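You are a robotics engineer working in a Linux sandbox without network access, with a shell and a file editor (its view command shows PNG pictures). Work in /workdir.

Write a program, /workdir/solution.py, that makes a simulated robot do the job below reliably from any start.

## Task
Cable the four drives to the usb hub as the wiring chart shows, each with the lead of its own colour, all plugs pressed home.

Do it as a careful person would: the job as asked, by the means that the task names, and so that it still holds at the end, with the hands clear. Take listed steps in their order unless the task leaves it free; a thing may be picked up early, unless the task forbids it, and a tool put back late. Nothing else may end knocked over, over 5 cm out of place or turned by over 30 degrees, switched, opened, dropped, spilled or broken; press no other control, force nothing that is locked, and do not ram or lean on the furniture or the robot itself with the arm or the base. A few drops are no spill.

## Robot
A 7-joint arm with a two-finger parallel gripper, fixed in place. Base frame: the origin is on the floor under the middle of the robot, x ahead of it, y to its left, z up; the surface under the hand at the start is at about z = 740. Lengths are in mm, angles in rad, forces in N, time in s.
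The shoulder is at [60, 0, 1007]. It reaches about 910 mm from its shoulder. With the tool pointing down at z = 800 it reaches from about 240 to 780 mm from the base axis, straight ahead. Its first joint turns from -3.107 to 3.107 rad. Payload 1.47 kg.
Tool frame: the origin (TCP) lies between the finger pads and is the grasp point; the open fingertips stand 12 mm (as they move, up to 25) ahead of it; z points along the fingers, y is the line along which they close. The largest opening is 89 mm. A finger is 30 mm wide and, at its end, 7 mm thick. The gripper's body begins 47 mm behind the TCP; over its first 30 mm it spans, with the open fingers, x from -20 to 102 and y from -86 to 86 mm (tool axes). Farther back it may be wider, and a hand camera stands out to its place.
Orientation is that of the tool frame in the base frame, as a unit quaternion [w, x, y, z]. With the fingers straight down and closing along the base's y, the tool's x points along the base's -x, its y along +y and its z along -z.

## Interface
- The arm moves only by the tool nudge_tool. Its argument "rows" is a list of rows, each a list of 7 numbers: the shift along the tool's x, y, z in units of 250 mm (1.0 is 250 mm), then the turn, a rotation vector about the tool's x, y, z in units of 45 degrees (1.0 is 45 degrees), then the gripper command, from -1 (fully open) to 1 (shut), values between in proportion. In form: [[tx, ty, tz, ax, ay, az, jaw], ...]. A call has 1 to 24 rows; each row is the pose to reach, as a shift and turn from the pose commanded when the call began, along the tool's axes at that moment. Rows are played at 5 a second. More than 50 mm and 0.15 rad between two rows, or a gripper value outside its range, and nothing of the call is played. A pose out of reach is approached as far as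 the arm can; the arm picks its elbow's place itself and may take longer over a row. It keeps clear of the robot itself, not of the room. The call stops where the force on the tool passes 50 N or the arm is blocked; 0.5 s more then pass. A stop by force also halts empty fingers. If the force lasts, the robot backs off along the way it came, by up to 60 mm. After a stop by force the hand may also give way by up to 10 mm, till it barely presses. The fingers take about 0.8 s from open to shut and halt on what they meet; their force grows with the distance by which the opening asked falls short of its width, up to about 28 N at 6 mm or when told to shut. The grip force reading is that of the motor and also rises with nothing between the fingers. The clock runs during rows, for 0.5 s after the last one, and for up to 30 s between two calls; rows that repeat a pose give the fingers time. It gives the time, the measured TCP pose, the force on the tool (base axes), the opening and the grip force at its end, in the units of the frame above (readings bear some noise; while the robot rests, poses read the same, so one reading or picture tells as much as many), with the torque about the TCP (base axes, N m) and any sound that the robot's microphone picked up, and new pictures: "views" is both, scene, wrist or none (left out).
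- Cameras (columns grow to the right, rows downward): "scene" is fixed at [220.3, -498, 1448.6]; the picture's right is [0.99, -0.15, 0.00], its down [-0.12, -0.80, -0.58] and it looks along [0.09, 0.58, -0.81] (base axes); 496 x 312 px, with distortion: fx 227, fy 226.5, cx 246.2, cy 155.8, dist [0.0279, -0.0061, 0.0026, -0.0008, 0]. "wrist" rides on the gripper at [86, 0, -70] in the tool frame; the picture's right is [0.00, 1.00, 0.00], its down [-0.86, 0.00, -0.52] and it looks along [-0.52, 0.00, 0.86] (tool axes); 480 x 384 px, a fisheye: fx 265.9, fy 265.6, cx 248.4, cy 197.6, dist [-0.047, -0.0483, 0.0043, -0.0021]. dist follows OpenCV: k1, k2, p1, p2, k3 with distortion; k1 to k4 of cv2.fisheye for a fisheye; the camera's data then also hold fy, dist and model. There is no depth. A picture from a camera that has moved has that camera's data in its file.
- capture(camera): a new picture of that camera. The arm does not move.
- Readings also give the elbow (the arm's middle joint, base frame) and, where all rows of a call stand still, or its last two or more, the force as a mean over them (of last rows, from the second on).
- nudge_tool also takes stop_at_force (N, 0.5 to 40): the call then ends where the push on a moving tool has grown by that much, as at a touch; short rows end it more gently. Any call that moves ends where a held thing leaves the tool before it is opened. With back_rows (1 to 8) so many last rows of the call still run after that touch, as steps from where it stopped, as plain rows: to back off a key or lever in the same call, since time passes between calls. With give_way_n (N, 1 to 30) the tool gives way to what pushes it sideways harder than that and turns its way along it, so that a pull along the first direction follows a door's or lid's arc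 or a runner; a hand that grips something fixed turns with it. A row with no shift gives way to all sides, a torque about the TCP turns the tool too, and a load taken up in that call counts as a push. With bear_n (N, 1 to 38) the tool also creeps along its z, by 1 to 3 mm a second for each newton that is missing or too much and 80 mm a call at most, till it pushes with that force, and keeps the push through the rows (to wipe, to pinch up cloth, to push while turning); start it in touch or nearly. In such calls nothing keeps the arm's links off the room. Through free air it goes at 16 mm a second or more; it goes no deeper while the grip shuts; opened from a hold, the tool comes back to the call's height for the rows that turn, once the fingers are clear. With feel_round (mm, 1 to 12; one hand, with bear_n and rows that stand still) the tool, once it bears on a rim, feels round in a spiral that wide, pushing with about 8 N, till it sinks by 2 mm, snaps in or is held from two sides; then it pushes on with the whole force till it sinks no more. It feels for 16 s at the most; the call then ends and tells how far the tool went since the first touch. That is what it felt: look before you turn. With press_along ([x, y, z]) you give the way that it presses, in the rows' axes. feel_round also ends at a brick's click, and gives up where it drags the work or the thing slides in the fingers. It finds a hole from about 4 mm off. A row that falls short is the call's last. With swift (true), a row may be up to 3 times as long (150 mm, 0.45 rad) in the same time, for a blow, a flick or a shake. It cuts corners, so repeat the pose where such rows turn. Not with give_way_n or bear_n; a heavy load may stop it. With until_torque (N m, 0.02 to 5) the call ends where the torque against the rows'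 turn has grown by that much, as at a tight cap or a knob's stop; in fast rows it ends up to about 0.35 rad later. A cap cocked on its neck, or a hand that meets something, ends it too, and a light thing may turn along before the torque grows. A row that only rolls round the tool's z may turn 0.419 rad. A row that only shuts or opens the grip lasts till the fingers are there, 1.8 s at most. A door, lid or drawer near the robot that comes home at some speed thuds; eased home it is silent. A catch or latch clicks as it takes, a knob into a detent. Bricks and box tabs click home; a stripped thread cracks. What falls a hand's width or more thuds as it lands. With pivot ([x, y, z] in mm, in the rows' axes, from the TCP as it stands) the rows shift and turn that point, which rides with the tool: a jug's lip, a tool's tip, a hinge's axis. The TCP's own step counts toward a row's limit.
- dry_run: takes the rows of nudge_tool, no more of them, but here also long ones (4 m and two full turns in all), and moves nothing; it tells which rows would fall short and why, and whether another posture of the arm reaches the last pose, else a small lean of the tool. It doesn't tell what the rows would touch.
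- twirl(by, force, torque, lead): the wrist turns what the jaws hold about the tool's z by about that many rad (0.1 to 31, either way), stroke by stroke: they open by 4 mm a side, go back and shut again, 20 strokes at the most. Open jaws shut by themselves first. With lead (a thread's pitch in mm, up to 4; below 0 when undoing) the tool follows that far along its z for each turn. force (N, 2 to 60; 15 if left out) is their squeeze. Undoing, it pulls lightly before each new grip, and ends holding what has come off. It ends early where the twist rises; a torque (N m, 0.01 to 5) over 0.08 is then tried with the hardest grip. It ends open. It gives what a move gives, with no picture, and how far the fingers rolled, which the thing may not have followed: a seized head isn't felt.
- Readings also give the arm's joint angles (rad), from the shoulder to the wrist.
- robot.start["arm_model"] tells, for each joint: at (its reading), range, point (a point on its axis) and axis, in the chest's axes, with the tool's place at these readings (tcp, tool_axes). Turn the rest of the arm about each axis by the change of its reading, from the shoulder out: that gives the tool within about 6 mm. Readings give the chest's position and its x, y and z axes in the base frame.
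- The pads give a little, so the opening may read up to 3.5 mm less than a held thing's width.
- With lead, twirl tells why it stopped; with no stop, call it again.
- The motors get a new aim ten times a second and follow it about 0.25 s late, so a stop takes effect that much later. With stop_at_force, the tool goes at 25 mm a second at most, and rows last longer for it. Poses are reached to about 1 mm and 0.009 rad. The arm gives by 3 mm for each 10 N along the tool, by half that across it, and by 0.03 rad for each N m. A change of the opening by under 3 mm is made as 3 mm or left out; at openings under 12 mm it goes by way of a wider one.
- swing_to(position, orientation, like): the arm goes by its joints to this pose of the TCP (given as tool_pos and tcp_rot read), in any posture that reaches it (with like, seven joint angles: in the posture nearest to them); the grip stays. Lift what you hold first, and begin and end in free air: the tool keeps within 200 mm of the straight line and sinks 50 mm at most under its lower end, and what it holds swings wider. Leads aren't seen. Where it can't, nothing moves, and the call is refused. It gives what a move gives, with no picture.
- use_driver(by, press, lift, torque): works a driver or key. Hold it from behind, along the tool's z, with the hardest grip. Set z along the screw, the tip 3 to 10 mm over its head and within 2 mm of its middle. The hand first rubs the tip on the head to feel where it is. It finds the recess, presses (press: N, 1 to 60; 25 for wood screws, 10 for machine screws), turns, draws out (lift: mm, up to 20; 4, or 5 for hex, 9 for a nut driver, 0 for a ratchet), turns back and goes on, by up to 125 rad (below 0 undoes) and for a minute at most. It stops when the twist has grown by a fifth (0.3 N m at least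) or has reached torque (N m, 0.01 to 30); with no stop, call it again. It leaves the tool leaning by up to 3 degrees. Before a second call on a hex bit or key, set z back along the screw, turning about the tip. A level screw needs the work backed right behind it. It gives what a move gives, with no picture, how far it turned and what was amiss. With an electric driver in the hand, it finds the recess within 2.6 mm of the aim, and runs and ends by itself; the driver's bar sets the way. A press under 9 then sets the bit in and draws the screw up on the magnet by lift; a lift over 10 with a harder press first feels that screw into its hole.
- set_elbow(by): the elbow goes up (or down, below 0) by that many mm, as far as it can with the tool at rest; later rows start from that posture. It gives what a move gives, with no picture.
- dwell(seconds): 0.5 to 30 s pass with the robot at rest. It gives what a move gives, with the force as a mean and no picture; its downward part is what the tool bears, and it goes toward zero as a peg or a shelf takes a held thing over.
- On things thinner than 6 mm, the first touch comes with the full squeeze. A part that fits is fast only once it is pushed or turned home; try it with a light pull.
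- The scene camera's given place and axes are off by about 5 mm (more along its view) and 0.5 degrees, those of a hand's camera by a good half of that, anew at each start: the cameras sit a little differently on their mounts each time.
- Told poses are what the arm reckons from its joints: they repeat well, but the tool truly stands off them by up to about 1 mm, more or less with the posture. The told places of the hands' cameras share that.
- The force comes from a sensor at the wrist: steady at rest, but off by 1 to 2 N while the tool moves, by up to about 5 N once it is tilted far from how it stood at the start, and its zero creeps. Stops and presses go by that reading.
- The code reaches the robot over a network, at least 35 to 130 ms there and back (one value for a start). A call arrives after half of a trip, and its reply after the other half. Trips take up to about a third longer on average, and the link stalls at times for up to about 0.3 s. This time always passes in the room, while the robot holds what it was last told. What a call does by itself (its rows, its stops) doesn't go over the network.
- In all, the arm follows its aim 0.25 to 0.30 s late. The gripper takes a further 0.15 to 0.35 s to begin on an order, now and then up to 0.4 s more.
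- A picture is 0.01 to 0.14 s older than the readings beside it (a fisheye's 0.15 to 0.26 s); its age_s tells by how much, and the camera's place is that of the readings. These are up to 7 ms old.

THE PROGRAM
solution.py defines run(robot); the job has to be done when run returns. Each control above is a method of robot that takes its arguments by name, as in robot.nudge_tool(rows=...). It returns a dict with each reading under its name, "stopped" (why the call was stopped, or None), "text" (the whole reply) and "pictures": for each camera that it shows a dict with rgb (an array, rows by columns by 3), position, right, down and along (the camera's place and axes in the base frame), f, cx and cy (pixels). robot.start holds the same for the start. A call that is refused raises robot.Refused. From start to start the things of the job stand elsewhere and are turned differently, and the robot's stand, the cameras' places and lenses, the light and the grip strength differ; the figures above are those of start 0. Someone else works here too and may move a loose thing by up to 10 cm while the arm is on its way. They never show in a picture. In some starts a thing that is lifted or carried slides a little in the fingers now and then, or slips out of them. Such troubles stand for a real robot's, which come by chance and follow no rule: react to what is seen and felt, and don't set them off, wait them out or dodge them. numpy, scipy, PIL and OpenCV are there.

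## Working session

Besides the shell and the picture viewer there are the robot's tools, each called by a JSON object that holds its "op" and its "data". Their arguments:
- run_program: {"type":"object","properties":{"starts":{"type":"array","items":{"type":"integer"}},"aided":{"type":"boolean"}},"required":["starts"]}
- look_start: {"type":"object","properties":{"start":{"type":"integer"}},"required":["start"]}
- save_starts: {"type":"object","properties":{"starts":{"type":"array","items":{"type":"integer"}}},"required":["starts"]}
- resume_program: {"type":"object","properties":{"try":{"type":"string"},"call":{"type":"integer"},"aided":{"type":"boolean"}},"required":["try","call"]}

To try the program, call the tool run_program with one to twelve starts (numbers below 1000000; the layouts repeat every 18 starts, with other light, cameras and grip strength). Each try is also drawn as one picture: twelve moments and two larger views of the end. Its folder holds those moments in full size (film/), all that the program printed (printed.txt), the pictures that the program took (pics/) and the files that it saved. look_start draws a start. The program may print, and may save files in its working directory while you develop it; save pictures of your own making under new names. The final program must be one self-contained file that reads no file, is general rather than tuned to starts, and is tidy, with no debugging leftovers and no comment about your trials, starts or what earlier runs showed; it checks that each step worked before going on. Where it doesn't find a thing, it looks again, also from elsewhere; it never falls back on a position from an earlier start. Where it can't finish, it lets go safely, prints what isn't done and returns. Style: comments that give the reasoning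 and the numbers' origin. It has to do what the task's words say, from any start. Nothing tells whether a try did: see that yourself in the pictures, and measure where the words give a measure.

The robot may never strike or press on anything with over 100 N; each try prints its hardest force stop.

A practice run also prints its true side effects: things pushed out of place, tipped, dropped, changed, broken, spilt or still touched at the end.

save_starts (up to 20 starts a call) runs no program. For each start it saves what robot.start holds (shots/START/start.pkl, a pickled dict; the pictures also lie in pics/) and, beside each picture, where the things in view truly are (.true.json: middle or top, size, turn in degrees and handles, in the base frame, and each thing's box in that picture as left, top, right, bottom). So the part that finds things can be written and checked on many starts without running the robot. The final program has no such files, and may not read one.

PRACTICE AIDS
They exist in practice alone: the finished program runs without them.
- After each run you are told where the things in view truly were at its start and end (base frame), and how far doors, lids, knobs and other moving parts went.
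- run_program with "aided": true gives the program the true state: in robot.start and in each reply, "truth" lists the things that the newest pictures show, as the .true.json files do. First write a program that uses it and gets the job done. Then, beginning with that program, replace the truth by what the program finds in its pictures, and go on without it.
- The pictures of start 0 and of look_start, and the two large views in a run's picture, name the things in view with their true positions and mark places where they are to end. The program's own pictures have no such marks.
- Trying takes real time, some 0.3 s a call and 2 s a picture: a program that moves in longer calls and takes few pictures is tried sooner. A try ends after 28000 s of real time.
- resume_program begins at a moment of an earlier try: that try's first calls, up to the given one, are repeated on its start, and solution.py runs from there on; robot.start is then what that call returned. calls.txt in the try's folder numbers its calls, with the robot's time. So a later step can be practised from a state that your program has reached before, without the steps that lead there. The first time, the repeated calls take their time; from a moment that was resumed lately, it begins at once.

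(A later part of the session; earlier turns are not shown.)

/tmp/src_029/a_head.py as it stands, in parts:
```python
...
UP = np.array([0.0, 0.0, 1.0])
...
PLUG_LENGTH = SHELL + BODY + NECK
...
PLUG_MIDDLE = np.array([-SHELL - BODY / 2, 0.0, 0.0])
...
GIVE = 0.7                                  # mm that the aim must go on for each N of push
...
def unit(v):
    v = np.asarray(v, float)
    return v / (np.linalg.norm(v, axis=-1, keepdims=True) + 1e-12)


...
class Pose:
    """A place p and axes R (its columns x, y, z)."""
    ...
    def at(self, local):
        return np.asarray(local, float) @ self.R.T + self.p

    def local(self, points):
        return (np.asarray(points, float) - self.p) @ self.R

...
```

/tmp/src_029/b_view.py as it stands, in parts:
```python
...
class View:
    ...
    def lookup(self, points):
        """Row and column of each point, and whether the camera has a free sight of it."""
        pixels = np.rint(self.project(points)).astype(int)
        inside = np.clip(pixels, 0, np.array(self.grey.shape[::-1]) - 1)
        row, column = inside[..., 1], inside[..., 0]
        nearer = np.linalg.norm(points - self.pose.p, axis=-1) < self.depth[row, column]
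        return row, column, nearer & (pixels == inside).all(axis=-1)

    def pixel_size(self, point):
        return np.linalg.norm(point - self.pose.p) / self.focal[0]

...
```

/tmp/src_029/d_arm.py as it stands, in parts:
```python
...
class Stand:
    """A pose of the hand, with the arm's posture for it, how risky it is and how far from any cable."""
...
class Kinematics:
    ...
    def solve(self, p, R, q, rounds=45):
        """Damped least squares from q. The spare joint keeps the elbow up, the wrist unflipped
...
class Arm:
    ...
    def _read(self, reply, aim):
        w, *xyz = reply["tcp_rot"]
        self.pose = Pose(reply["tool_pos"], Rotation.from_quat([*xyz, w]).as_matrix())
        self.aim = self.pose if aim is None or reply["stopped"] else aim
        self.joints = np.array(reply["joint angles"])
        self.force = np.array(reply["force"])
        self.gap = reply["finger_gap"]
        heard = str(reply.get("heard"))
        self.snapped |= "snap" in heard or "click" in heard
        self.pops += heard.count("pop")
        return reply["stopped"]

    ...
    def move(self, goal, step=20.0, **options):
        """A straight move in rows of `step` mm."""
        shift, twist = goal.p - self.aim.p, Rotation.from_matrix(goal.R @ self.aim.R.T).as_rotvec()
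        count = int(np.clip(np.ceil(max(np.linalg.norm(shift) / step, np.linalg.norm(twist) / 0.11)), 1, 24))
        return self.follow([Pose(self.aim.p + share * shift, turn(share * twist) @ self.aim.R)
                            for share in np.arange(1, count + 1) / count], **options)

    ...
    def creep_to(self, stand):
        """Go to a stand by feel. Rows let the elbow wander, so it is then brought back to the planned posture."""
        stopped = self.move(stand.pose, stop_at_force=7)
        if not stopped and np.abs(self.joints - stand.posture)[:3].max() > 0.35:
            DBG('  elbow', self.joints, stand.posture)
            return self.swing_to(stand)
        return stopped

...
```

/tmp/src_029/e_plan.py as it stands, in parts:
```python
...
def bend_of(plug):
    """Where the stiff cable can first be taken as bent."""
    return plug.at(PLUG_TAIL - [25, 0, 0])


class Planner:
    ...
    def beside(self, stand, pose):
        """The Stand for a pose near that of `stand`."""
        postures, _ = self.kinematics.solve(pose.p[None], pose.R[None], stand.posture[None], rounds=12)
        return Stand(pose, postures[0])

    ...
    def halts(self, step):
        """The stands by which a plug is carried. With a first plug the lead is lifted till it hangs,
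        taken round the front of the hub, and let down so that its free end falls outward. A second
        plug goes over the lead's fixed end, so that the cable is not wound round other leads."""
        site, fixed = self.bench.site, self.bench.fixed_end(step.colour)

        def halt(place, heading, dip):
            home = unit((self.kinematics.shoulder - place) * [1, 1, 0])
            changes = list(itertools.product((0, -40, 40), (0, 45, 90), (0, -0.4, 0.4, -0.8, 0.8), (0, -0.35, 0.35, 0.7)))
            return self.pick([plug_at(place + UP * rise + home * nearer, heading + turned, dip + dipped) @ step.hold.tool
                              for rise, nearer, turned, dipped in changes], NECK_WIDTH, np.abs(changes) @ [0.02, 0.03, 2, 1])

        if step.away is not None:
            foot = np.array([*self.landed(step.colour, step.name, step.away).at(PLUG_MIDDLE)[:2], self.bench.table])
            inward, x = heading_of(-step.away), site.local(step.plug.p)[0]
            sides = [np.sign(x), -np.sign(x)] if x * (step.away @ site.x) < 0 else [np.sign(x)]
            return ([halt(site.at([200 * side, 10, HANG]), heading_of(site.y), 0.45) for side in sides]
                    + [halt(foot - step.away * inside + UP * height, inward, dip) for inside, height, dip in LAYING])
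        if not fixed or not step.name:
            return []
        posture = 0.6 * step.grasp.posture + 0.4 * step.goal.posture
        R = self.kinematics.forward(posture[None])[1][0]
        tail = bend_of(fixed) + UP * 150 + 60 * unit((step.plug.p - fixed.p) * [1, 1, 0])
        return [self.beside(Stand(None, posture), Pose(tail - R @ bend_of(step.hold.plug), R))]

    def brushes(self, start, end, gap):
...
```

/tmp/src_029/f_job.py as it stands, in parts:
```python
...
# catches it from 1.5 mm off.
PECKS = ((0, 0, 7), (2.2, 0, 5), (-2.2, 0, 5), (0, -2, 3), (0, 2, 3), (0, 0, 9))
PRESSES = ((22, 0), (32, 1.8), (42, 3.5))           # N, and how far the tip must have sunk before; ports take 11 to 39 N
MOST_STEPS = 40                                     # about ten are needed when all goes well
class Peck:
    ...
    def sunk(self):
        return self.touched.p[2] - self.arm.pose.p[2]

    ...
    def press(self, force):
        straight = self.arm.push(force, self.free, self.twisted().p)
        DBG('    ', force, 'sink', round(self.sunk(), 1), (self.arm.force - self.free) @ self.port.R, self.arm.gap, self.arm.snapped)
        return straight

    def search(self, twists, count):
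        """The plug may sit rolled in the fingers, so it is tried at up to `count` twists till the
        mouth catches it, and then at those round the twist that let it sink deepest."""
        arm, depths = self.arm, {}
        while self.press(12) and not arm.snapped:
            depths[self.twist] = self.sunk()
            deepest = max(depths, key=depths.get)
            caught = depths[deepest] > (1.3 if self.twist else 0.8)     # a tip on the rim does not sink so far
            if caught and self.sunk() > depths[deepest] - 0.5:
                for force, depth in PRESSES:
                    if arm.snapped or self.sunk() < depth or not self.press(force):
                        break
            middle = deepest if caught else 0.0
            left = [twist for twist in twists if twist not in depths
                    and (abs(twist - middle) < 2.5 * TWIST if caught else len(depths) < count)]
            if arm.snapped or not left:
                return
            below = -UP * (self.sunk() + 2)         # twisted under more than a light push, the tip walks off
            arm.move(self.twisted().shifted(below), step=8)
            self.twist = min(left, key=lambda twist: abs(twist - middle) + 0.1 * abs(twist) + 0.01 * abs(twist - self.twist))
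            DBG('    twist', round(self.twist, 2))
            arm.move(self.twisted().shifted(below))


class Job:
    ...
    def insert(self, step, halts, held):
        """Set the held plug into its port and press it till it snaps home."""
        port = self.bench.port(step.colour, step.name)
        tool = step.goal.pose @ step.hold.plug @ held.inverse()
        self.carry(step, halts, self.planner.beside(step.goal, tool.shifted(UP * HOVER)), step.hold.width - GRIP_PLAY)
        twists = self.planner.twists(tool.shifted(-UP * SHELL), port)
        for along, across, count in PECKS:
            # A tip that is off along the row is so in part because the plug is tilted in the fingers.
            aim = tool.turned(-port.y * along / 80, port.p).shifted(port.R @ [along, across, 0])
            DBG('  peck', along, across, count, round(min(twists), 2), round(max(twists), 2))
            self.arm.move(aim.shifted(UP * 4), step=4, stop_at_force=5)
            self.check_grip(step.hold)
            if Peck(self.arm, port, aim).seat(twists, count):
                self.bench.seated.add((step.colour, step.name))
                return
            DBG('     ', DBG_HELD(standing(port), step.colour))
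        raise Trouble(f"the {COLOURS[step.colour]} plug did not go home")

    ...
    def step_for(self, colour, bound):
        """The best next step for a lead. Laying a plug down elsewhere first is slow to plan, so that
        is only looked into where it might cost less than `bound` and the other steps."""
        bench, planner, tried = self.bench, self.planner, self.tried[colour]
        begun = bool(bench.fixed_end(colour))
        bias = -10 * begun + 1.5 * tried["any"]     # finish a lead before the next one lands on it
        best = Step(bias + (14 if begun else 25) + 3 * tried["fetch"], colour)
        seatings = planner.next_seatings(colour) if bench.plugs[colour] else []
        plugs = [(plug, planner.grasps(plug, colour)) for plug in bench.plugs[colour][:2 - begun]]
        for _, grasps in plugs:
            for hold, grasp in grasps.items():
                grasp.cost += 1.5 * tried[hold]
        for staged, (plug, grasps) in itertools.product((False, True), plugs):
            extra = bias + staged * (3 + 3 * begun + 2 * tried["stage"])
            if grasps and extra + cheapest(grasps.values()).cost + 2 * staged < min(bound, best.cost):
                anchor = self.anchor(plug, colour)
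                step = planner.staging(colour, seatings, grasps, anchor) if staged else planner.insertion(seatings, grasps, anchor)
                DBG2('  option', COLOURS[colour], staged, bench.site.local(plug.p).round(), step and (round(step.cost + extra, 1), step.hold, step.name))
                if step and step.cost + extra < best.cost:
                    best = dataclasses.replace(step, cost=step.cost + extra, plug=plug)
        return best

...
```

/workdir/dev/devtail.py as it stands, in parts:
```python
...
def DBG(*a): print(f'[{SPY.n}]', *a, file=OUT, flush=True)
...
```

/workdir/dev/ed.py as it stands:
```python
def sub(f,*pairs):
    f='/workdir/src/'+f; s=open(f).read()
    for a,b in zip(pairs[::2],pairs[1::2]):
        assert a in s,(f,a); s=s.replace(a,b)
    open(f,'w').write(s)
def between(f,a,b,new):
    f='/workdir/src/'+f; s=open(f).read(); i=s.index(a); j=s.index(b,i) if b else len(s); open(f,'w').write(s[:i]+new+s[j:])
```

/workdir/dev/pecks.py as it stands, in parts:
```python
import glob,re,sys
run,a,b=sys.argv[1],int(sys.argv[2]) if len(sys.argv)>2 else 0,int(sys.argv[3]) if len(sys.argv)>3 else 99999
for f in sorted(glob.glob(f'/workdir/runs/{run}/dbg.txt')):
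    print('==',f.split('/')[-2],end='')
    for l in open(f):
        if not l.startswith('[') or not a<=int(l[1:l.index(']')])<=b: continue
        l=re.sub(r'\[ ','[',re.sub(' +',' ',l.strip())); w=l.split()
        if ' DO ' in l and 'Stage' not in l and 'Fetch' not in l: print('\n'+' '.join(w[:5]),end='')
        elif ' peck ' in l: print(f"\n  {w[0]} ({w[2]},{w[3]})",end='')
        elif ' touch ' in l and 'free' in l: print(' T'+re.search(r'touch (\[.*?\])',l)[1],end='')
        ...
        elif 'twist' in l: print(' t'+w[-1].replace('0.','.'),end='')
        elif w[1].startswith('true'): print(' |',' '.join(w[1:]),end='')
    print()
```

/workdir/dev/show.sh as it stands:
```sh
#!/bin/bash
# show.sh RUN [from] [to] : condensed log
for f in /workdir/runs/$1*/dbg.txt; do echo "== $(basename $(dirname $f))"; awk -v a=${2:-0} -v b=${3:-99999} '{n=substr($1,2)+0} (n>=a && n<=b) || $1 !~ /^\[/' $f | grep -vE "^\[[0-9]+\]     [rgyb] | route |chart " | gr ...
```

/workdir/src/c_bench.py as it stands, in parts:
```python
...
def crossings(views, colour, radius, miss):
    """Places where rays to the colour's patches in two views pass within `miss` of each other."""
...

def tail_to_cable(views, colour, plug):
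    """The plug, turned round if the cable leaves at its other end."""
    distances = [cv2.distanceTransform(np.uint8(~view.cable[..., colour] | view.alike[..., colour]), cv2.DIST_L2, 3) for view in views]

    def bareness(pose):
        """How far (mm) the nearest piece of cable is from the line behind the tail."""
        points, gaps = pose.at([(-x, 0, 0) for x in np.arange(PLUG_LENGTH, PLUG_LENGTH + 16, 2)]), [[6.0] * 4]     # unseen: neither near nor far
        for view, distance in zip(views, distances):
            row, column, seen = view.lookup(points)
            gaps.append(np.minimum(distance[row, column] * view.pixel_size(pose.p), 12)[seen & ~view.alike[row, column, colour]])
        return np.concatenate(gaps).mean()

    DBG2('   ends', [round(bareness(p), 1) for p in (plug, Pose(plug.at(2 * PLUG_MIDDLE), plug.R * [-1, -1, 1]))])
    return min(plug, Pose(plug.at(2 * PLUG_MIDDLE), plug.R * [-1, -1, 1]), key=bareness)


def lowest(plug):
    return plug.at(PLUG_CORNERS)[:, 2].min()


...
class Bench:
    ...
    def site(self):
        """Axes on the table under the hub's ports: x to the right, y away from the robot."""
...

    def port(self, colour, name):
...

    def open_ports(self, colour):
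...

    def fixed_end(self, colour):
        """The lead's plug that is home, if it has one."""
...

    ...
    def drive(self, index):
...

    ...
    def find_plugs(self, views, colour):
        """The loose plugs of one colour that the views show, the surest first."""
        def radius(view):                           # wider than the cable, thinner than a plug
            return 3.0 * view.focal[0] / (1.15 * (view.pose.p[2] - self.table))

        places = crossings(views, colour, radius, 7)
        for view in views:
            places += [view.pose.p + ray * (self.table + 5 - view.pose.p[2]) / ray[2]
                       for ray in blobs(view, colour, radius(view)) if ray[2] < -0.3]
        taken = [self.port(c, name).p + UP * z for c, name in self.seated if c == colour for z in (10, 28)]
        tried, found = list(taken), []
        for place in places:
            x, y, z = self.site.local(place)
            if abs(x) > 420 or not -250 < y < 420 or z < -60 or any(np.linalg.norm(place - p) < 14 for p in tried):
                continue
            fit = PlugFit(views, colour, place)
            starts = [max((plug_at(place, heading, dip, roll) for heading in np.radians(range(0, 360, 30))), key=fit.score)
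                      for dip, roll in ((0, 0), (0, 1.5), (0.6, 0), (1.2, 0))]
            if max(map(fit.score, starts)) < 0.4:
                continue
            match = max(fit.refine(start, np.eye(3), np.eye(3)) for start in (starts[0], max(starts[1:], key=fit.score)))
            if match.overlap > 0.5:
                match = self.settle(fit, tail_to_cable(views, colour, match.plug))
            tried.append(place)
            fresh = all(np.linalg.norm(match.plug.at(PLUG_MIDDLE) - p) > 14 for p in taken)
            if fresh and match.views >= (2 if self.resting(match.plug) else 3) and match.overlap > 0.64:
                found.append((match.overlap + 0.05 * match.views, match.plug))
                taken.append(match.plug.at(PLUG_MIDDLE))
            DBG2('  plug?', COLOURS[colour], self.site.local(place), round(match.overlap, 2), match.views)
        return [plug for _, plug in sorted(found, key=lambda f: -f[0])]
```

```bash
cd /workdir; awk '$1>=1000 && $1<=1012' runs/029_start8/trace.txt | cut -c1-220; awk '$1>=303 && $1<=314' runs/029_start1/trace.txt | cut -c1-220; W=200 dev/show.sh 029_start1/ 284 315; grep -E '^\[(30[0-9]|31[0-2])\]' runs/029_start1/dbg.txt | cut -c1-200;  awk '$1>=2080 && $1<=2088' runs/029_start10/trace.txt | cut -c1-220
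```

```text
1000 nudge t=1531.3 p=[325.9, 578.1, 881.8] F=[-1.4, -0.5, 21.5] T=[-0.41, -0.36, -0.03] gap=5.9 q=[1.4, 0.9, -0.1, 0.9, -0.4, 1.6, -1.0]  
1001 nudge t=1532.5 p=[324.6, 577.8, 876.4] F=[-2.7, -1.1, 19.8] T=[-0.4, -0.29, -0.06] gap=5.9 q=[1.4, 0.9, -0.1, 0.9, -0.4, 1.5, -1.0] snap 
1002 nudge t=1533.5 p=[324.5, 577.7, 876.4] F=[-1.1, 0.5, 0.5] T=[-0.07, -0.13, -0.01] gap=5.9 q=[1.4, 0.9, -0.1, 1.0, -0.4, 1.5, -1.0]  
1003 nudge t=1534.9 p=[324.5, 577.7, 876.4] F=[-1.0, 0.4, -0.2] T=[-0.08, -0.12, -0.01] gap=22.0 q=[1.4, 0.9, -0.1, 1.0, -0.4, 1.5, -1.0]  
1004 nudge t=1538.6 p=[298.5, 600.7, 930.7] F=[-1.0, 0.7, -0.7] T=[-0.1, -0.15, 0.0] gap=22.0 q=[1.4, 1.2, -0.1, 0.3, -0.4, 1.9, -1.1]  
1005 nudge t=1539.8 p=[299.9, 597.6, 926.0] F=[-1.2, 0.9, -0.4] T=[-0.11, -0.16, -0.01] gap=22.0 q=[1.4, 1.0, -0.1, 0.7, -0.4, 1.7, -1.0]  
1006 nudge t=1541.7 p=[299.2, 596.4, 954.6] F=[-1.1, 0.5, -0.6] T=[-0.08, -0.16, 0.01] gap=22.0 q=[1.4, 1.1, -0.2, 0.4, -0.3, 1.9, -1.1]  
1007 nudge t=1544.1 p=[303.9, 563.4, 937.8] F=[-0.9, 0.7, -0.4] T=[-0.09, -0.13, -0.03] gap=22.0 q=[1.3, 0.7, -0.0, 1.2, -0.4, 1.5, -0.7]  
1008 nudge t=1546.7 p=[331.1, 526.4, 957.4] F=[-0.9, 0.8, -0.3] T=[-0.1, -0.12, -0.04] gap=22.0 q=[1.2, 0.4, -0.1, 1.6, -0.2, 1.1, -0.2]  
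1009 nudge t=1555.7 p=[499.6, 411.3, 923.3] F=[-0.8, 0.5, 0.3] T=[-0.06, -0.1, -0.05] gap=22.0 q=[0.9, 0.3, -0.2, 1.9, 0.1, 0.7, -0.1]  
1010 swing t=1557.2 p=[474.9, 326.5, 930.8] F=[-0.6, 0.4, 0.2] T=[-0.04, -0.07, -0.05] gap=22.0 q=[0.7, 0.1, -0.1, 2.2, 0.4, 0.7, -0.8]  
1011 swing t=1558.8 p=[450.9, 241.2, 938.1] F=[-0.5, 0.5, 0.0] T=[-0.04, -0.06, -0.06] gap=22.0 q=[0.5, -0.2, -0.1, 2.4, 0.6, 0.6, -1.5]  
1012 nudge t=1560.8 p=[451.0, 241.2, 938.0] F=[-0.7, 0.4, -0.1] T=[-0.02, -0.08, -0.07] gap=88.4 q=[0.5, -0.2, -0.1, 2.4, 0.6, 0.6, -1.5]  
303 nudge t=474.0 p=[165.5, 671.1, 778.1] F=[0.1, 0.6, 0.3] T=[-0.08, -0.04, 0.07] gap=5.9 q=[0.9, 1.0, 0.5, 1.4, 0.4, 0.8, -1.7]  
305 nudge t=476.2 p=[171.6, 667.2, 806.8] F=[0.4, 0.6, 0.0] T=[-0.07, 0.03, 0.1] gap=5.9 q=[0.9, 0.9, 0.4, 1.4, 0.4, 0.9, -1.7]  
306 nudge t=480.3 p=[214.1, 616.8, 846.9] F=[0.2, 0.6, 0.1] T=[-0.07, 0.01, 0.09] gap=5.9 q=[0.8, 0.8, 0.4, 1.5, 0.4, 1.0, -1.8]  
307 nudge t=484.7 p=[234.1, 580.4, 933.5] F=[0.1, 0.9, 0.1] T=[-0.09, -0.02, 0.08] gap=5.9 q=[0.8, 0.6, 0.4, 1.4, 0.3, 1.3, -1.6]  
308 nudge t=489.4 p=[254.2, 543.6, 1021.8] F=[0.2, 0.2, -0.4] T=[-0.02, 0.05, 0.03] gap=5.9 q=[0.8, 0.5, 0.4, 1.2, 0.2, 1.6, -1.5]  
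309 nudge t=491.4 p=[256.2, 578.0, 1034.2] F=[0.1, 0.8, 0.1] T=[-0.1, 0.0, 0.05] gap=5.9 q=[0.9, 0.8, 0.4, 0.8, 0.1, 1.8, -1.4]  
310 nudge t=492.4 p=[256.4, 586.4, 1037.4] F=[0.1, 0.6, 0.1] T=[-0.05, -0.01, 0.03] gap=5.9 q=[1.0, 0.9, 0.4, 0.5, 0.1, 1.9, -1.4]  
311 nudge t=493.3 p=[256.3, 584.9, 1040.1] F=[0.2, 0.6, 0.1] T=[-0.07, 0.01, 0.03] gap=5.9 q=[1.1, 1.0, 0.4, 0.3, 0.0, 2.0, -1.4]  
312 nudge t=502.9 p=[244.6, 599.4, 821.5] F=[0.2, 0.6, 0.3] T=[-0.08, 0.0, 0.04] gap=5.9 q=[0.9, 0.9, 0.4, 1.2, 0.0, 1.3, -1.5]  
314 nudge t=504.4 p=[244.6, 599.4, 821.6] F=[0.3, 0.5, 0.5] T=[-0.06, 0.01, 0.02] gap=22.0 q=[0.9, 0.9, 0.4, 1.2, 0.0, 1.3, -1.5]  
== 
[304]   gripped 5.9 true[0.4 0.  0.4] tilt76 yaw2
[305]   route [[-133.0, 58.0, 106.0], [-52.0, 36.0, 281.0]] [ 4 15] 26 [1752.]
[311] TROUBLE put back no free way was found for the arm
[312] TROUBLE a pose was not reached 
2080 nudge t=3760.1 p=[140.7, 530.4, 789.7] F=[0.3, 0.4, 0.1] T=[0.04, 0.01, -0.12] gap=28.5 q=[1.6, 1.3, -0.3, 0.5, -0.0, 2.1, 1.4]  
2082 nudge t=3761.1 p=[140.1, 531.5, 790.4] F=[0.5, 0.3, 0.2] T=[0.06, 0.03, -0.12] gap=28.5 q=[1.6, 1.4, -0.3, 0.5, -0.0, 2.1, 1.4]  
2083 nudge t=3763.0 p=[143.4, 516.5, 777.9] F=[0.1, 2.1, 0.1] T=[0.04, 0.01, -0.09] gap=27.9 q=[1.7, 1.1, -0.3, 0.9, -0.0, 1.8, 1.4]  stopped in row 7: the force on the tool changed by as much as was aske
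2084 nudge t=3770.7 p=[144.0, 515.7, 950.0] F=[0.1, 0.3, -0.2] T=[0.02, -0.03, -0.07] gap=28.5 q=[1.6, 1.1, -0.3, 0.4, -0.1, 2.3, 1.3]  
2085 nudge t=3773.0 p=[146.5, 497.4, 918.2] F=[0.9, 0.4, 0.1] T=[0.06, 0.04, -0.14] gap=28.5 q=[1.8, 0.8, -0.4, 1.2, -0.1, 1.8, 1.4]  
2086 nudge t=3776.2 p=[159.2, 559.4, 909.2] F=[-0.2, -0.1, 0.0] T=[0.08, -0.07, -0.04] gap=28.5 q=[1.8, 0.6, -0.4, 1.4, -0.1, 1.4, 1.1]  
2087 nudge t=3779.3 p=[195.2, 523.6, 945.0] F=[0.0, 0.1, -0.2] T=[0.07, -0.04, -0.06] gap=28.5 q=[1.7, 0.3, -0.4, 1.8, -0.1, 1.1, 0.9]  
2088 nudge t=3783.0 p=[230.5, 488.1, 1005.6] F=[-0.2, -0.2, 0.1] T=[0.11, -0.05, -0.05] gap=28.5 q=[1.7, -0.0, -0.4, 2.0, -0.2, 0.9, 0.7]  basename: extra operand ‘/workdir/runs/029_start1/film’
Try 'basename --help' for more information.
awk: fatal: cannot open file `/workdir/runs/029_start1/*/dbg.txt' for reading: No such file or directory
```

```bash
cd /workdir; sed -n '1004,1012p' runs/029_start8/calls.txt | cut -c1-400; grep -E '^\[(100[0-9]|101[0-2])\]' runs/029_start8/dbg.txt | cut -c1-200; sed -n '309,313p' runs/029_start1/calls.txt | cut -c1-300; awk '$1>=2915 && $1<=2921' runs/029_start10/trace.txt | cut -c1-220; grep -E '^\[(291[0-9])\]' runs/029_start10/dbg.txt | cut -c1-200
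```

```text
1004 1538.6 s nudge_tool
1005 1539.8 s nudge_tool
1006 1541.7 s nudge_tool
1007 1544.1 s nudge_tool
1008 1546.7 s nudge_tool
1009 1555.7 s nudge_tool
1010 1557.2 s swing_to
1011 1558.8 s swing_to
1012 1560.8 s nudge_tool
[1000]      22 sink 4.1 [ 0.3 -1.2 21.7] 5.9 False
[1001]      32 sink 9.5 [-0.2 -2.5 20. ] 5.9 True
[1006]   route [[-16.0, 46.0, 252.0], [-81.0, 49.0, 239.0]] [14 18] 76 [117.]
[1007] TROUBLE look (array([-160.,  190.,  300.]), 90, 15) a pose was not reached
[1008] TROUBLE look (array([  0., 150., 380.]), 90, 15) a pose was not reached
[1009] TROUBLE look (array([160., 190., 300.]), 90, 15) a pose was not reached
309 491.4 s nudge_tool
310 492.4 s nudge_tool
311 493.3 s nudge_tool
312 502.9 s nudge_tool
313 503.0 s capture
2915 nudge t=5284.7 p=[12.6, 520.2, 773.7] F=[0.7, -0.3, -0.4] T=[0.1, 0.02, -0.05] gap=22.0 q=[1.9, 0.9, -0.1, 1.3, -0.2, 1.6, 2.7]  
2916 nudge t=5288.1 p=[-13.7, 553.1, 830.1] F=[0.7, 0.0, -0.1] T=[0.06, 0.05, -0.08] gap=22.0 q=[1.9, 1.0, -0.1, 0.9, -0.2, 1.8, 2.7]  
2917 nudge t=5288.9 p=[-14.0, 553.4, 829.8] F=[0.6, -0.4, -0.3] T=[0.1, 0.01, -0.04] gap=22.0 q=[1.9, 1.0, -0.1, 0.9, -0.2, 1.8, 2.7]  
2918 nudge t=5294.0 p=[-13.6, 552.9, 939.3] F=[0.8, -0.3, -0.4] T=[0.08, 0.05, -0.07] gap=22.0 q=[1.9, 1.1, -0.1, 0.4, -0.2, 2.2, 2.6]  
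2919 nudge t=5295.4 p=[-8.5, 537.6, 893.8] F=[0.9, 0.1, -0.1] T=[0.06, 0.08, -0.08] gap=22.0 q=[1.9, 0.8, -0.1, 1.2, -0.3, 1.7, 2.6]  
2920 swing t=5297.3 p=[91.0, 561.3, 922.6] F=[0.4, -0.6, -0.5] T=[0.15, 0.01, -0.01] gap=22.0 q=[1.7, 0.5, -0.0, 1.5, -0.3, 1.3, 1.9]  
2921 swing t=5299.7 p=[188.4, 584.6, 950.8] F=[0.1, -0.4, -0.5] T=[0.15, -0.04, -0.01] gap=22.0 q=[1.4, 0.3, -0.0, 1.7, -0.2, 1.0, 1.1]  
[2918]   route [[-163.0, -78.0, 162.0], [-203.0, -48.0, 178.0]] [13 20] 96 [69.]
[2919] TROUBLE look (array([-220.,    0.,  300.]), 90, 30) a pose was not reached
```

```bash
cd /workdir; python3 dev/pecks.py '029*' | cut -c1-330
```

```text
== 029_start1
[66] DO blue hub N58/4a0
  [99] (0,0) T[-0.3 0.4 -0.1] 13:1.5 22:1.6 t.12 12:5.4 12:9.2!
[144] DO blue bank N45/4a0
  [168] (0,0) T[-0.8 0. -1.5] 12:1.9 22:2.2 24:9.1!
[204] DO yellow bank N52/4a0
  [238] (0,0) T[-0.2 0.4 -1.2] 11:0.8 22:4.7 25:10.3!
[284] DO yellow hub N52/4a0
[342] DO yellow hub N68/8a0
  [368] (0,0) T[-0.1 0.5 -0.5] 11:0.1 t.12 11:1.7 22:3.9 1:10.1!
[453] DO green hub N45/4a0
  [486] (0,0) T[0.2 -0.2 -0.4] 12:0.2 t.12 12:0.2 t-.12 11:-0.2 t-.24 11:-0.1 t.24 13:0.2 t.36 12:0.3 t-.36 12:2.6 22:5.5<2,-5> 19:9.6!
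[584] DO green bank N22/15a0
  [609] (0,0) T[0.3 0.2 -0.1] 12:2.4 22:5.8 19:10.8!
[688] DO red hub N52/4a0
  [724] (0,0) T[0.5 0.2 3. ] 12:0.8 t.12 12:1.0 t-.12 12:2.2 21:5.9 25:10.0!
[780] DO red bank N58/4a0
[836] DO red bank N58/8a0
[892] DO red bank N58/8a0
  [924] (0,0) T[-1. 0.2 -0.7] 12:1.3 17:9.4!
== 029_start10
[62] DO blue hub N58/4a0
  [100] (0,0) T[-0.2 -0.5 -0.5] 11:0.1 t.12 13:0.3 t-.12 14:0.6 t-.24 13:0.3 t.24 11:2.9 14:9.4!
[149] DO blue bank N45/4a0
  [171] (0,0) T[-0.2 0.1 -1.4] 12:1.9 16:8.3!
[202] DO yellow bank N52/4a0
  [235] (0,0) T[-0.3 0.4 -1.5] 12:0.3 t.12 12:1.9 16:9.3!
[349] DO yellow hub N30/18a1
[494] DO red hub N58/4a0
  [535] (0,0) T[0.3 0.3 1.7] 13:0.5 t.12 14:0.9 t-.12 16:0.8<-1,-4> t-.24 13:0.7<-2,-4> t.24 12:0.9 t.36 12:0.7 t-.36 14:1.0<1,-5> | true[-6.6 2.3 -3. ] tilt4 yaw3
  [563] (2.2,0) T[0.2 0. -0.7] 16:1.0 23:1.2 t.12 13:1.9 21:2.0 33:2.5 t.24 13:3.1 15:9.6!
[713] DO red bank B40/4a0
  [749] (0,0) T[0.1 0.4 2.5] 12:-2.1 t.12 11:-2.4 t-.12 11:-2.2 t-.24 11:-2.1 t.24 13:-2.1 t.36 13:-2.0<-0,-4> t.48 14:-1.9<0,-4> | true[-3.6 0.9 1.2] tilt3 yaw27
  [777] (2.2,0) T[-0.3 -0.2 2.3] 11:-2.1 t.12 11:-1.6 t-.12 12:-2.0 t-.24 11:-1.9 t.24 13:-1.3<-0,-4> | true[-4.6 0.3 3.3] tilt9 yaw14
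  [797] (-2.2,0) T[0.6 -0.3 1.7] 12:-1.1 t.12 12:-1.4 t-.12 12:-1.6 t-.24 12:-1.6 t.24 12:-1.0 | true[-4.6 0.3 1.9] tilt10 yaw14
  [817] (0,-2) T[-0.3 0.3 1.2] 12:-0.1 t.12 12:0.4 t-.12 11:0.3 | true[-5.6 -1.9 2.7] tilt18 yaw-6
  [831] (0,2) T[0.1 -0.1 -1.6] 12:8.5<-5,1> 18:9.3<-8,0> t.12 1:17.3 0:15.1 | true[11.4 10.4 11.5] tilt25 yaw-2
  [852] (0,0)
[990] DO green hub N45/4a0
  [1023] (0,0) T[0.2 0.2 -1.3] 15:0.6<1,-4> t.12 13:1.3 t-.12 12:2.1 22:2.5<2,-4> 15:8.5<4,-1>!
[1154] DO green bank N45/21a3
[1228] DO yellow hub B30/4b0
[1364] DO green bank N58/4a0
[1434] DO green bank N48/8a0
[1513] DO green bank N60/24a3
[2066] DO yellow hub N45/21a0
[2431] DO red bank B30/4a0
[2814] DO red bank N52/4a0
== 029_start12
[64] DO blue hub N58/4a0
  [99] (0,0) T[-0.4 0.1 -1.2] 12:3.8 18:9.2!
[138] DO blue bank N45/4a0
  [165] (0,0) T[-0.1 0.5 -2.1] 12:2.0 18:8.7!
[198] DO yellow bank N52/4a0
  [231] (0,0) T[0.1 0. -1.4] 11:0.6 t.12 13:2.1 21:5.0 25:10.2!
[280] DO yellow hub N30/18a0
  [306] (0,0) T[-0.8 0.2 -1.6] 12:2.9 17:8.2!
[385] DO red hub N58/4a0
  [423] (0,0) T[0.4 -0.2 1.5] 14:1.7 17:10.0!
[463] DO red bank N52/4a0
  [493] (0,0) T[-0.1 0.3 -1.1] 13:0.2 t.12 13:2.3 22:2.6 33:2.8<-1,-5> t.24 12:1.9<-1,-4> 22:2.1<-3,-6> 31:2.3<-3,-7> t-.12 12:1.8 t.36 12:1.1 | true[-5.8 0.2 -0.9] tilt0 yaw16
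  [523] (2.2,0) T[-0.2 0.1 -1. ] 11:0.2 t.12 13:0.4 t-.12 12:0.6<-2,-4> t-.24 14:0.2 t.24 12:0.4 | true[-5.8 0.2 0.5] tilt3 yaw8
  [546] (-2.2,0) T[-0.4 -0.3 -2. ] 13:1.2 11:8.0!
[626] DO green hub N45/4a0
  [666] (0,0) T[0.1 -0.2 -0.5] 12:3.7 17:10.0!
[710] DO green bank N30/18a0
  [734] (0,0) T[-0.9 0.1 -1.4] 11:2.8 14:8.1!
== 029_start14
[70] DO yellow bank N45/4a0
[123] DO blue hub N45/4a0
[202] DO blue hub N48/8a0
  [238] (0,0) T[-0.5 -0.1 -0.9] 16:1.0 14:9.5!
[278] DO blue bank N15/12a0
  [299] (0,0) T[0.1 0.4 -0.6] 11:3.1 9:6.8!
[332] DO yellow bank N52/4a0
  [371] (0,0) T[0.3 0.4 -1.4] 12:0.4 t.12 12:1.3 21:2.2 15:9.5!
[419] DO yellow hub N30/18a0
  [439] (0,0) T[-0.3 0.1 -2.5] 16:0.7 t.12 16:1.1 t-.12 11:2.9 10:6.9!
[523] DO red hub N52/4a0
  [563] (0,0) T[1. 0. 3.3] 13:0.5 t.12 13:2.1 22:5.3 20:9.7!
[611] DO red bank N0/4a0
  [637] (0,0) T[0.1 0.2 1.8] 12:0.1 t.12 15:0.2 t-.12 15:-0.1 t-.24 13:0.3 t.24 15:0.3 t.36 14:0.6 t-.36 12:1.2 | true[-4.8 -0.3 -1.5] tilt1 yaw-4
  [663] (2.2,0) T[0.5 0.1 1.1] 11:-1.0 t.12 16:-0.6 t-.12 15:-0.5 t-.24 16:-0.5 t.24 16:-0.2 | true[-4.8 0.5 0.5] tilt2 yaw35
  [684] (-2.2,0) T[-0.4 -0. 0.3] 11:-0.2 t.12 15:-0.4 t-.12 16:-0.2 t-.24 16:-0.1 t.24 16:0.2 | true[-5.8 -0.1 -3.5] tilt2 yaw37
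  [703] (0,-2) T[0.2 0.4 0.2] 11:-0.1 t.12 15:0.4 t-.12 16:0.5 | true[-6.8 -1.2 -2.6] tilt2 yaw16
  [718] (0,2) T[0.5 0.1 -0.1] 11:0.1 t.12 16:0.3 t-.12 16:0.5 | true[-6.8 1.7 -1.4] tilt4 yaw17
  [733] (0,0) T[-0.1 -0.1 -0.3] 11:0.1 t.12 16:0.2 t-.12 16:0.4 t-.24 15:0.5 t.24 15:0.8 t.36 16:0.8 t-.36 15:0.6 t-.48 14:0.7 t.48 16:1.3 26:1.3 | true[-6.8 -0.3 -1.5] tilt4 yaw49
[809] DO red bank N15/12a0
[907] DO red bank N15/12a0
  [933] (0,0) T[0.1 -0.3 0.9] 11:-0.8 t.12 16:-0.4 t-.12 17:-0.2 t-.24 16:0.0 t.24 11:1.8 22:3.0 22:11.0!
[1029] DO green hub N52/4a0
[1079] DO green hub N45/4a0
[1182] DO green hub N68/8a0
  [1226] (0,0) T[0. 0.1 -0.2] 13:0.2 t.12 13:0.2 t-.12 14:0.3<-1,-4> t-.24 14:0.3 t.24 14:2.6 22:2.7<-0,-5> 32:2.8<-3,-9> t.36 14:3.3 22:6.0<-3,-4> 22:9.5!
[1282] DO green bank N30/18a3
  [1307] (0,0) T[0.2 0.2 -0.8] 12:2.8 14:8.3!
== 029_start15
[64] DO blue hub N58/4a0
  [102] (0,0) T[-0.2 -0.4 -0.8] 12:2.2 22:4.3 23:11.7!
[140] DO blue bank N45/4a0
  [163] (0,0) T[-0. 0.2 -2.2] 12:1.4 15:7.5!
[194] DO yellow bank N52/4a0
  [230] (0,0) T[0.3 -0.3 -1. ] 11:2.4 20:9.7!
[272] DO yellow hub N38/20a0
  [293] (0,0) T[0.5 0.8 -1.6] 12:3.0 19:8.1!
[324] DO green hub N45/4a0
  [363] (0,0) T[-0.1 0.2 -0.9] 12:4.0 10:8.3!
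[404] DO green bank N38/20a0
  [431] (0,0) T[0.1 -0.4 -0.9] 12:1.8 21:4.5 25:10.0!
[506] DO red hub N58/4a0
  [544] (0,0) T[0.6 0.1 0.6] 15:1.1 21:4.7 20:9.6!
[580] DO red bank N52/4a0
  [605] (0,0) T[-0.3 0.2 -0.4] 12:0.2 t.12 11:0.2 t-.12 13:2.4 14:9.2!
== 029_start8
[63] DO blue hub N58/4a0
  [97] (0,0) T[0.1 0.7 -1.1] 11:0.3 t.12 12:2.1 22:2.4 23:10.5!
[143] DO blue bank N45/4a0
  [166] (0,0) T[0. 0.2 -0.8] 12:0.5 t.12 12:1.0 t-.12 11:0.8 t-.24 13:1.2<2,-4> t.24 11:0.3 t.36 11:0.5 t-.36 11:1.0<3,-4> | true[-7.4 0.5 1.2] tilt2 yaw-3
  [198] (2.2,0) T[-0.2 -0. -1.4] 12:0.3 t.12 13:-0.1 t-.12 12:0.8 t-.24 11:0.7 t.24 11:0.3 | true[-7.4 1.2 0.5] tilt2 yaw32
  [223] (-2.2,0) T[-0.1 0. -1.8] 11:0.2 t.12 11:0.6 t-.12 13:0.4<4,-3> t-.24 12:0.3<4,-3> t.24 12:0.5 | true[-7.4 -0.2 -3.8] tilt8 yaw36
  [249] (0,-2) T[0.2 -0.1 -1.9] 11:0.5 t.12 11:0.4 t-.12 13:0.4 | true[-7.4 -1.6 -2.4] tilt8 yaw18
  [265] (0,2) T[-0.1 0. -2.1] 12:0.7 t.12 11:0.7 t-.12 11:1.0 | true[-8.4 2.6 -2.4] tilt9 yaw19
  [281] (0,0) T[0.2 -0. -2.9] 12:0.4 t.12 12:0.4 t-.12 12:0.5 t-.24 11:0.5 t.24 12:0.8 t.36 11:1.0 t-.36 11:1.2 t-.48 11:1.2<3,-4> t.48 11:1.7 22:2.6<4,5> 28:5.7<9,8> | true[-13.4 0.5 -3.1] tilt25 yaw49
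[362] DO blue bank N45/21a0
  [388] (0,0) T[0.8 0.5 -1. ] 11:0.8 23:1.3 t.12 12:0.7 t-.12 12:2.0 21:2.1<0,-4> 31:2.9<-0,-4> t-.24 11:3.2 21:5.0 21:9.5!
[441] DO yellow bank N52/4a0
  [475] (0,0) T[0.4 0.2 -0.6] 11:0.0 t.12 11:-0.2 t-.12 12:-0.1 t-.24 11:0.2 t.24 12:0.1 t.36 12:-0.2 t-.36 12:0.1 | true[-6.4 -0.9 1.1] tilt5 yaw-26
  [507] (2.2,0) T[0.1 0.2 -0.4] 11:0.2 t.12 12:0.4 t-.12 12:0.3 t-.24 12:0.3 t.24 11:0.5 | true[-6.4 -0.9 2.5] tilt10 yaw5
  [533] (-2.2,0) T[0. -0.1 -0.9] 12:0.8 t.12 12:0.9 t-.12 12:0.7 t-.24 12:0.7 t.24 11:0.9 | true[-6.4 -0.9 -1.8] tilt5 yaw-5
  [560] (0,-2) T[0. -0. -1.2] 11:0.6 t.12 12:0.4 t-.12 11:0.5 | true[-6.4 -2.3 -0.3] tilt5 yaw-26
  [578] (0,2) T[0.5 0.1 -1.2] 11:1.0 22:1.7 t.12 11:2.3 21:3.0 24:10.0!
[625] DO yellow hub N22/15a3
  [651] (0,0) T[0.3 0.8 -1.5] 13:0.2 t.12 11:1.6 23:7.6 31:9.1 43:9.7 t.24 13:8.8 20:10.4!
[695] DO green hub N45/4a0
  [729] (0,0) T[0.4 0.4 -1.2] 11:2.4 22:5.5 22:10.1!
[771] DO green bank N38/20a0
  [799] (0,0) T[0.3 0.3 -0.8] 11:2.0 22:2.2 33:3.1<0,-5> t.12 12:3.2 21:3.3<-0,-5> 33:3.5<-0,-6> 29:9.9!
[886] DO red hub N58/4a0
  [923] (0,0) T[0.1 0. 1.6] 13:2.7 21:5.0 26:10.2!
[961] DO red bank N58/8a0
  [989] (0,0) T[0.5 0.2 -1.1] 11:1.6 22:4.1 20:9.5!
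```

```bash
cd /workdir; export OMP_NUM_THREADS=1; python3 - <<'EOF'
import sys; sys.path.insert(0,'dev')
from ed import *
between('c_bench.py','def tail_to_cable','def lowest','''def tail_to_cable(views, colour, plug):
    """The plug, turned round if the cable leaves at its other end."""
    distances = [cv2.distanceTransform(np.uint8(~view.cable[..., colour] | view.alike[..., colour]), cv2.DIST_L2, 3)
                 for view in views]

    def bareness(pose):
        """How far (mm, up to 12) the cable is from the line behind the tail; unseen, it is taken as half that."""
        points, gaps = pose.at([(-x, 0, 0) for x in np.arange(PLUG_LENGTH, PLUG_LENGTH + 16, 2)]), [[6.0] * 4]
        for view, distance in zip(views, distances):
            row, column, seen = view.lookup(points)
            gaps.append(np.minimum(distance[row, column] * view.pixel_size(pose.p), 12)[seen & ~view.alike[row, column, colour]])
        return np.concatenate(gaps).mean()

    return min(plug, Pose(plug.at(2 * PLUG_MIDDLE), plug.R * [-1, -1, 1]), key=bareness)


''')
sub('c_bench.py','''        taken = [self.port(c, name).p + UP * z for c, name in self.seated if c == colour for z in (10, 28)]
        tried, found = list(taken), []
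        for place in places:
            x, y, z = self.site.local(place)
            if abs(x) > 420 or not -250 < y < 420 or z < -60 or any(np.linalg.norm(place - p) < 14 for p in tried):
                continue
''','''        tried, found = [], []
        for place in places:
            if not plausible(place, tried):
                continue
''','''        places = crossings(views, colour, radius, 7)
''','''        def plausible(place, known):
            """The drive and the seated plug of this colour have parts that look like a loose plug."""
            x, y, z = self.site.local(place)
            return (abs(x) < 420 and -250 < y < 420 and z > -60 and all(np.linalg.norm(place - p) > 14 for p in known)
                    and self.drive(self.port_of["bank"][colour]).distance(place) > 18
                    and not (fixed and np.linalg.norm(place - fixed.at(PLUG_MIDDLE)) < 35))

        if not self.open_ports(colour):
            return []
        fixed, places = self.fixed_end(colour), crossings(views, colour, radius, 7)
''','''            fresh = all(np.linalg.norm(match.plug.at(PLUG_MIDDLE) - p) > 14 for p in taken)
''','''            fresh = plausible(match.plug.at(PLUG_MIDDLE), [plug.at(PLUG_MIDDLE) for _, plug in found])
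''','''                taken.append(match.plug.at(PLUG_MIDDLE))
''','')
sub('d_arm.py','''        self.aim = self.pose if aim is None or reply["stopped"] else aim
        self.joints = np.array(reply["joint angles"])
        self.force = np.array(reply["force"])
''','''        self.joints = np.array(reply["joint angles"])
        self.force = np.array(reply["force"])
        fell_short = aim is None or np.linalg.norm(aim.p - self.pose.p) > 5 + 3 * GIVE * np.linalg.norm(self.force)
        if aim and fell_short and not reply["stopped"]: DBG('  SHORT', aim.p - self.pose.p, self.force, reply["text"][:200].replace("\\n", " "))
        self.aim = self.pose if fell_short or reply["stopped"] else aim
''','''        stopped = self.move(stand.pose, stop_at_force=7)
        if not stopped and''','''        for _ in range(3):                          # near full stretch a row may fall short, which ends the call
            stopped = self.move(stand.pose, stop_at_force=7)
            if stopped or np.linalg.norm(self.pose.p - stand.pose.p) < 10:
                break
        if not stopped and''')
sub('e_plan.py','''        return [self.beside(Stand(None, posture), Pose(tail - R @ bend_of(step.hold.plug), R))]
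''','''        places = tail - R @ bend_of(step.hold.plug) + np.outer((0, 25, 50, 75), unit(self.kinematics.shoulder - tail) - 0.5 * UP)
        postures, good = self.kinematics.solve(places, np.array([R] * len(places)), [posture] * len(places), rounds=16)
        return [Stand(Pose(place, R), q) for place, q in zip(places[good], postures[good])][:1]
''')
sub('f_job.py','''            depths[self.twist] = self.sunk()
            deepest = max(depths, key=depths.get)
            caught = depths[deepest] > (1.3 if self.twist else 0.8)     # a tip on the rim does not sink so far
            if caught and self.sunk() > depths[deepest] - 0.5:
                for force, depth in PRESSES:
                    if arm.snapped or self.sunk() < depth or not self.press(force):
                        break
            middle''','''            depths[self.twist] = self.sunk()
            deepest, rim = max(depths, key=depths.get), min(0.3, *depths.values())
            if self.sunk() > max(rim + 0.6, depths[deepest] - 0.5):
                for force, depth in PRESSES:
                    if arm.snapped or self.sunk() < rim + depth or not self.press(force):
                        break
            caught = depths[deepest] > rim + 1.1    # a tip on the rim does not sink so far
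            middle''','''PECKS = ((0, 0, 7), (2.2, 0, 5), (-2.2, 0, 5), (0, -2, 3), (0, 2, 3), (0, 0, 9))
PRESSES = ((22, 0), (32, 1.8), (42, 3.5)) ''','''PECKS = ((0, 0, 9), (2.2, 0, 7), (-2.2, 0, 7), (0, -2, 5), (0, 2, 5))
PRESSES = ((22, 0), (32, 1.6), (42, 3.3)) ''',
'''        for along, across, count in PECKS:
''','''        for along, across, count in PECKS[:None if step.hold.by_neck else 3]:     # each try tilts a plug held by its body
''','bias = -10 * begun','bias = -18 * begun')
EOF
dev/build.sh; timeout 500 python3 dev/fake.py 029_start10:271 029_start10:605 029_start1:284 2>&1 | grep -v -E "plug\?|row |first" | head -40
```

```text
1960 solution.py
  option yellow False [-252.   51.    2.] (-17.1, N30/18a0, 'hub')
=> 029_start10:271 yellow hub N30/18a0 -17.1 None 0.1
    [-197.   62.   29.] [ 1.3  0.6  0.2  1.9  0.3  0.5 -1.3] 0.0
    [-87.  95. 303.] [ 1.3  0.5 -0.   1.1 -0.   1.8 -1.1] 0.0
    [-74.   6. 109.] [ 1.7  0.9 -0.1  1.3 -0.4  1.9 -0.5] 0.0
  option red False [291.   3.   4.] (-15.4, N52/4a0, 'bank')
=> 029_start10:605 red bank N52/4a0 -15.4 None 0.1
    [240.  -8.  28.] [ 1.3  0.3 -0.2  2.6 -1.1  1.   2.8] 1.2
    [ 82.  26. 267.] [ 1.5  0.1 -0.   2.  -0.7  1.7  1.2] 0.0
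    [-80. 107. 142.] [ 1.6  0.7 -0.1  1.4 -0.4  1.5 -0.8] 0.0
  option yellow False [-249.   47.    2.] (-16.5, N52/4a0, 'hub')
=> 029_start1:284 yellow hub N52/4a0 -16.5 None 0.1
    [-205.   61.   36.] [ 1.   0.9  0.4  1.4  0.6  0.8 -1.8] 0.2
    [-77.  41. 279.] [ 1.1  0.7  0.1  0.9  0.2  1.8 -1.4] 0.0
    [-86.   1. 100.] [ 1.6  0.8 -0.1  1.3 -0.4  1.5 -0.7] 0.0
```

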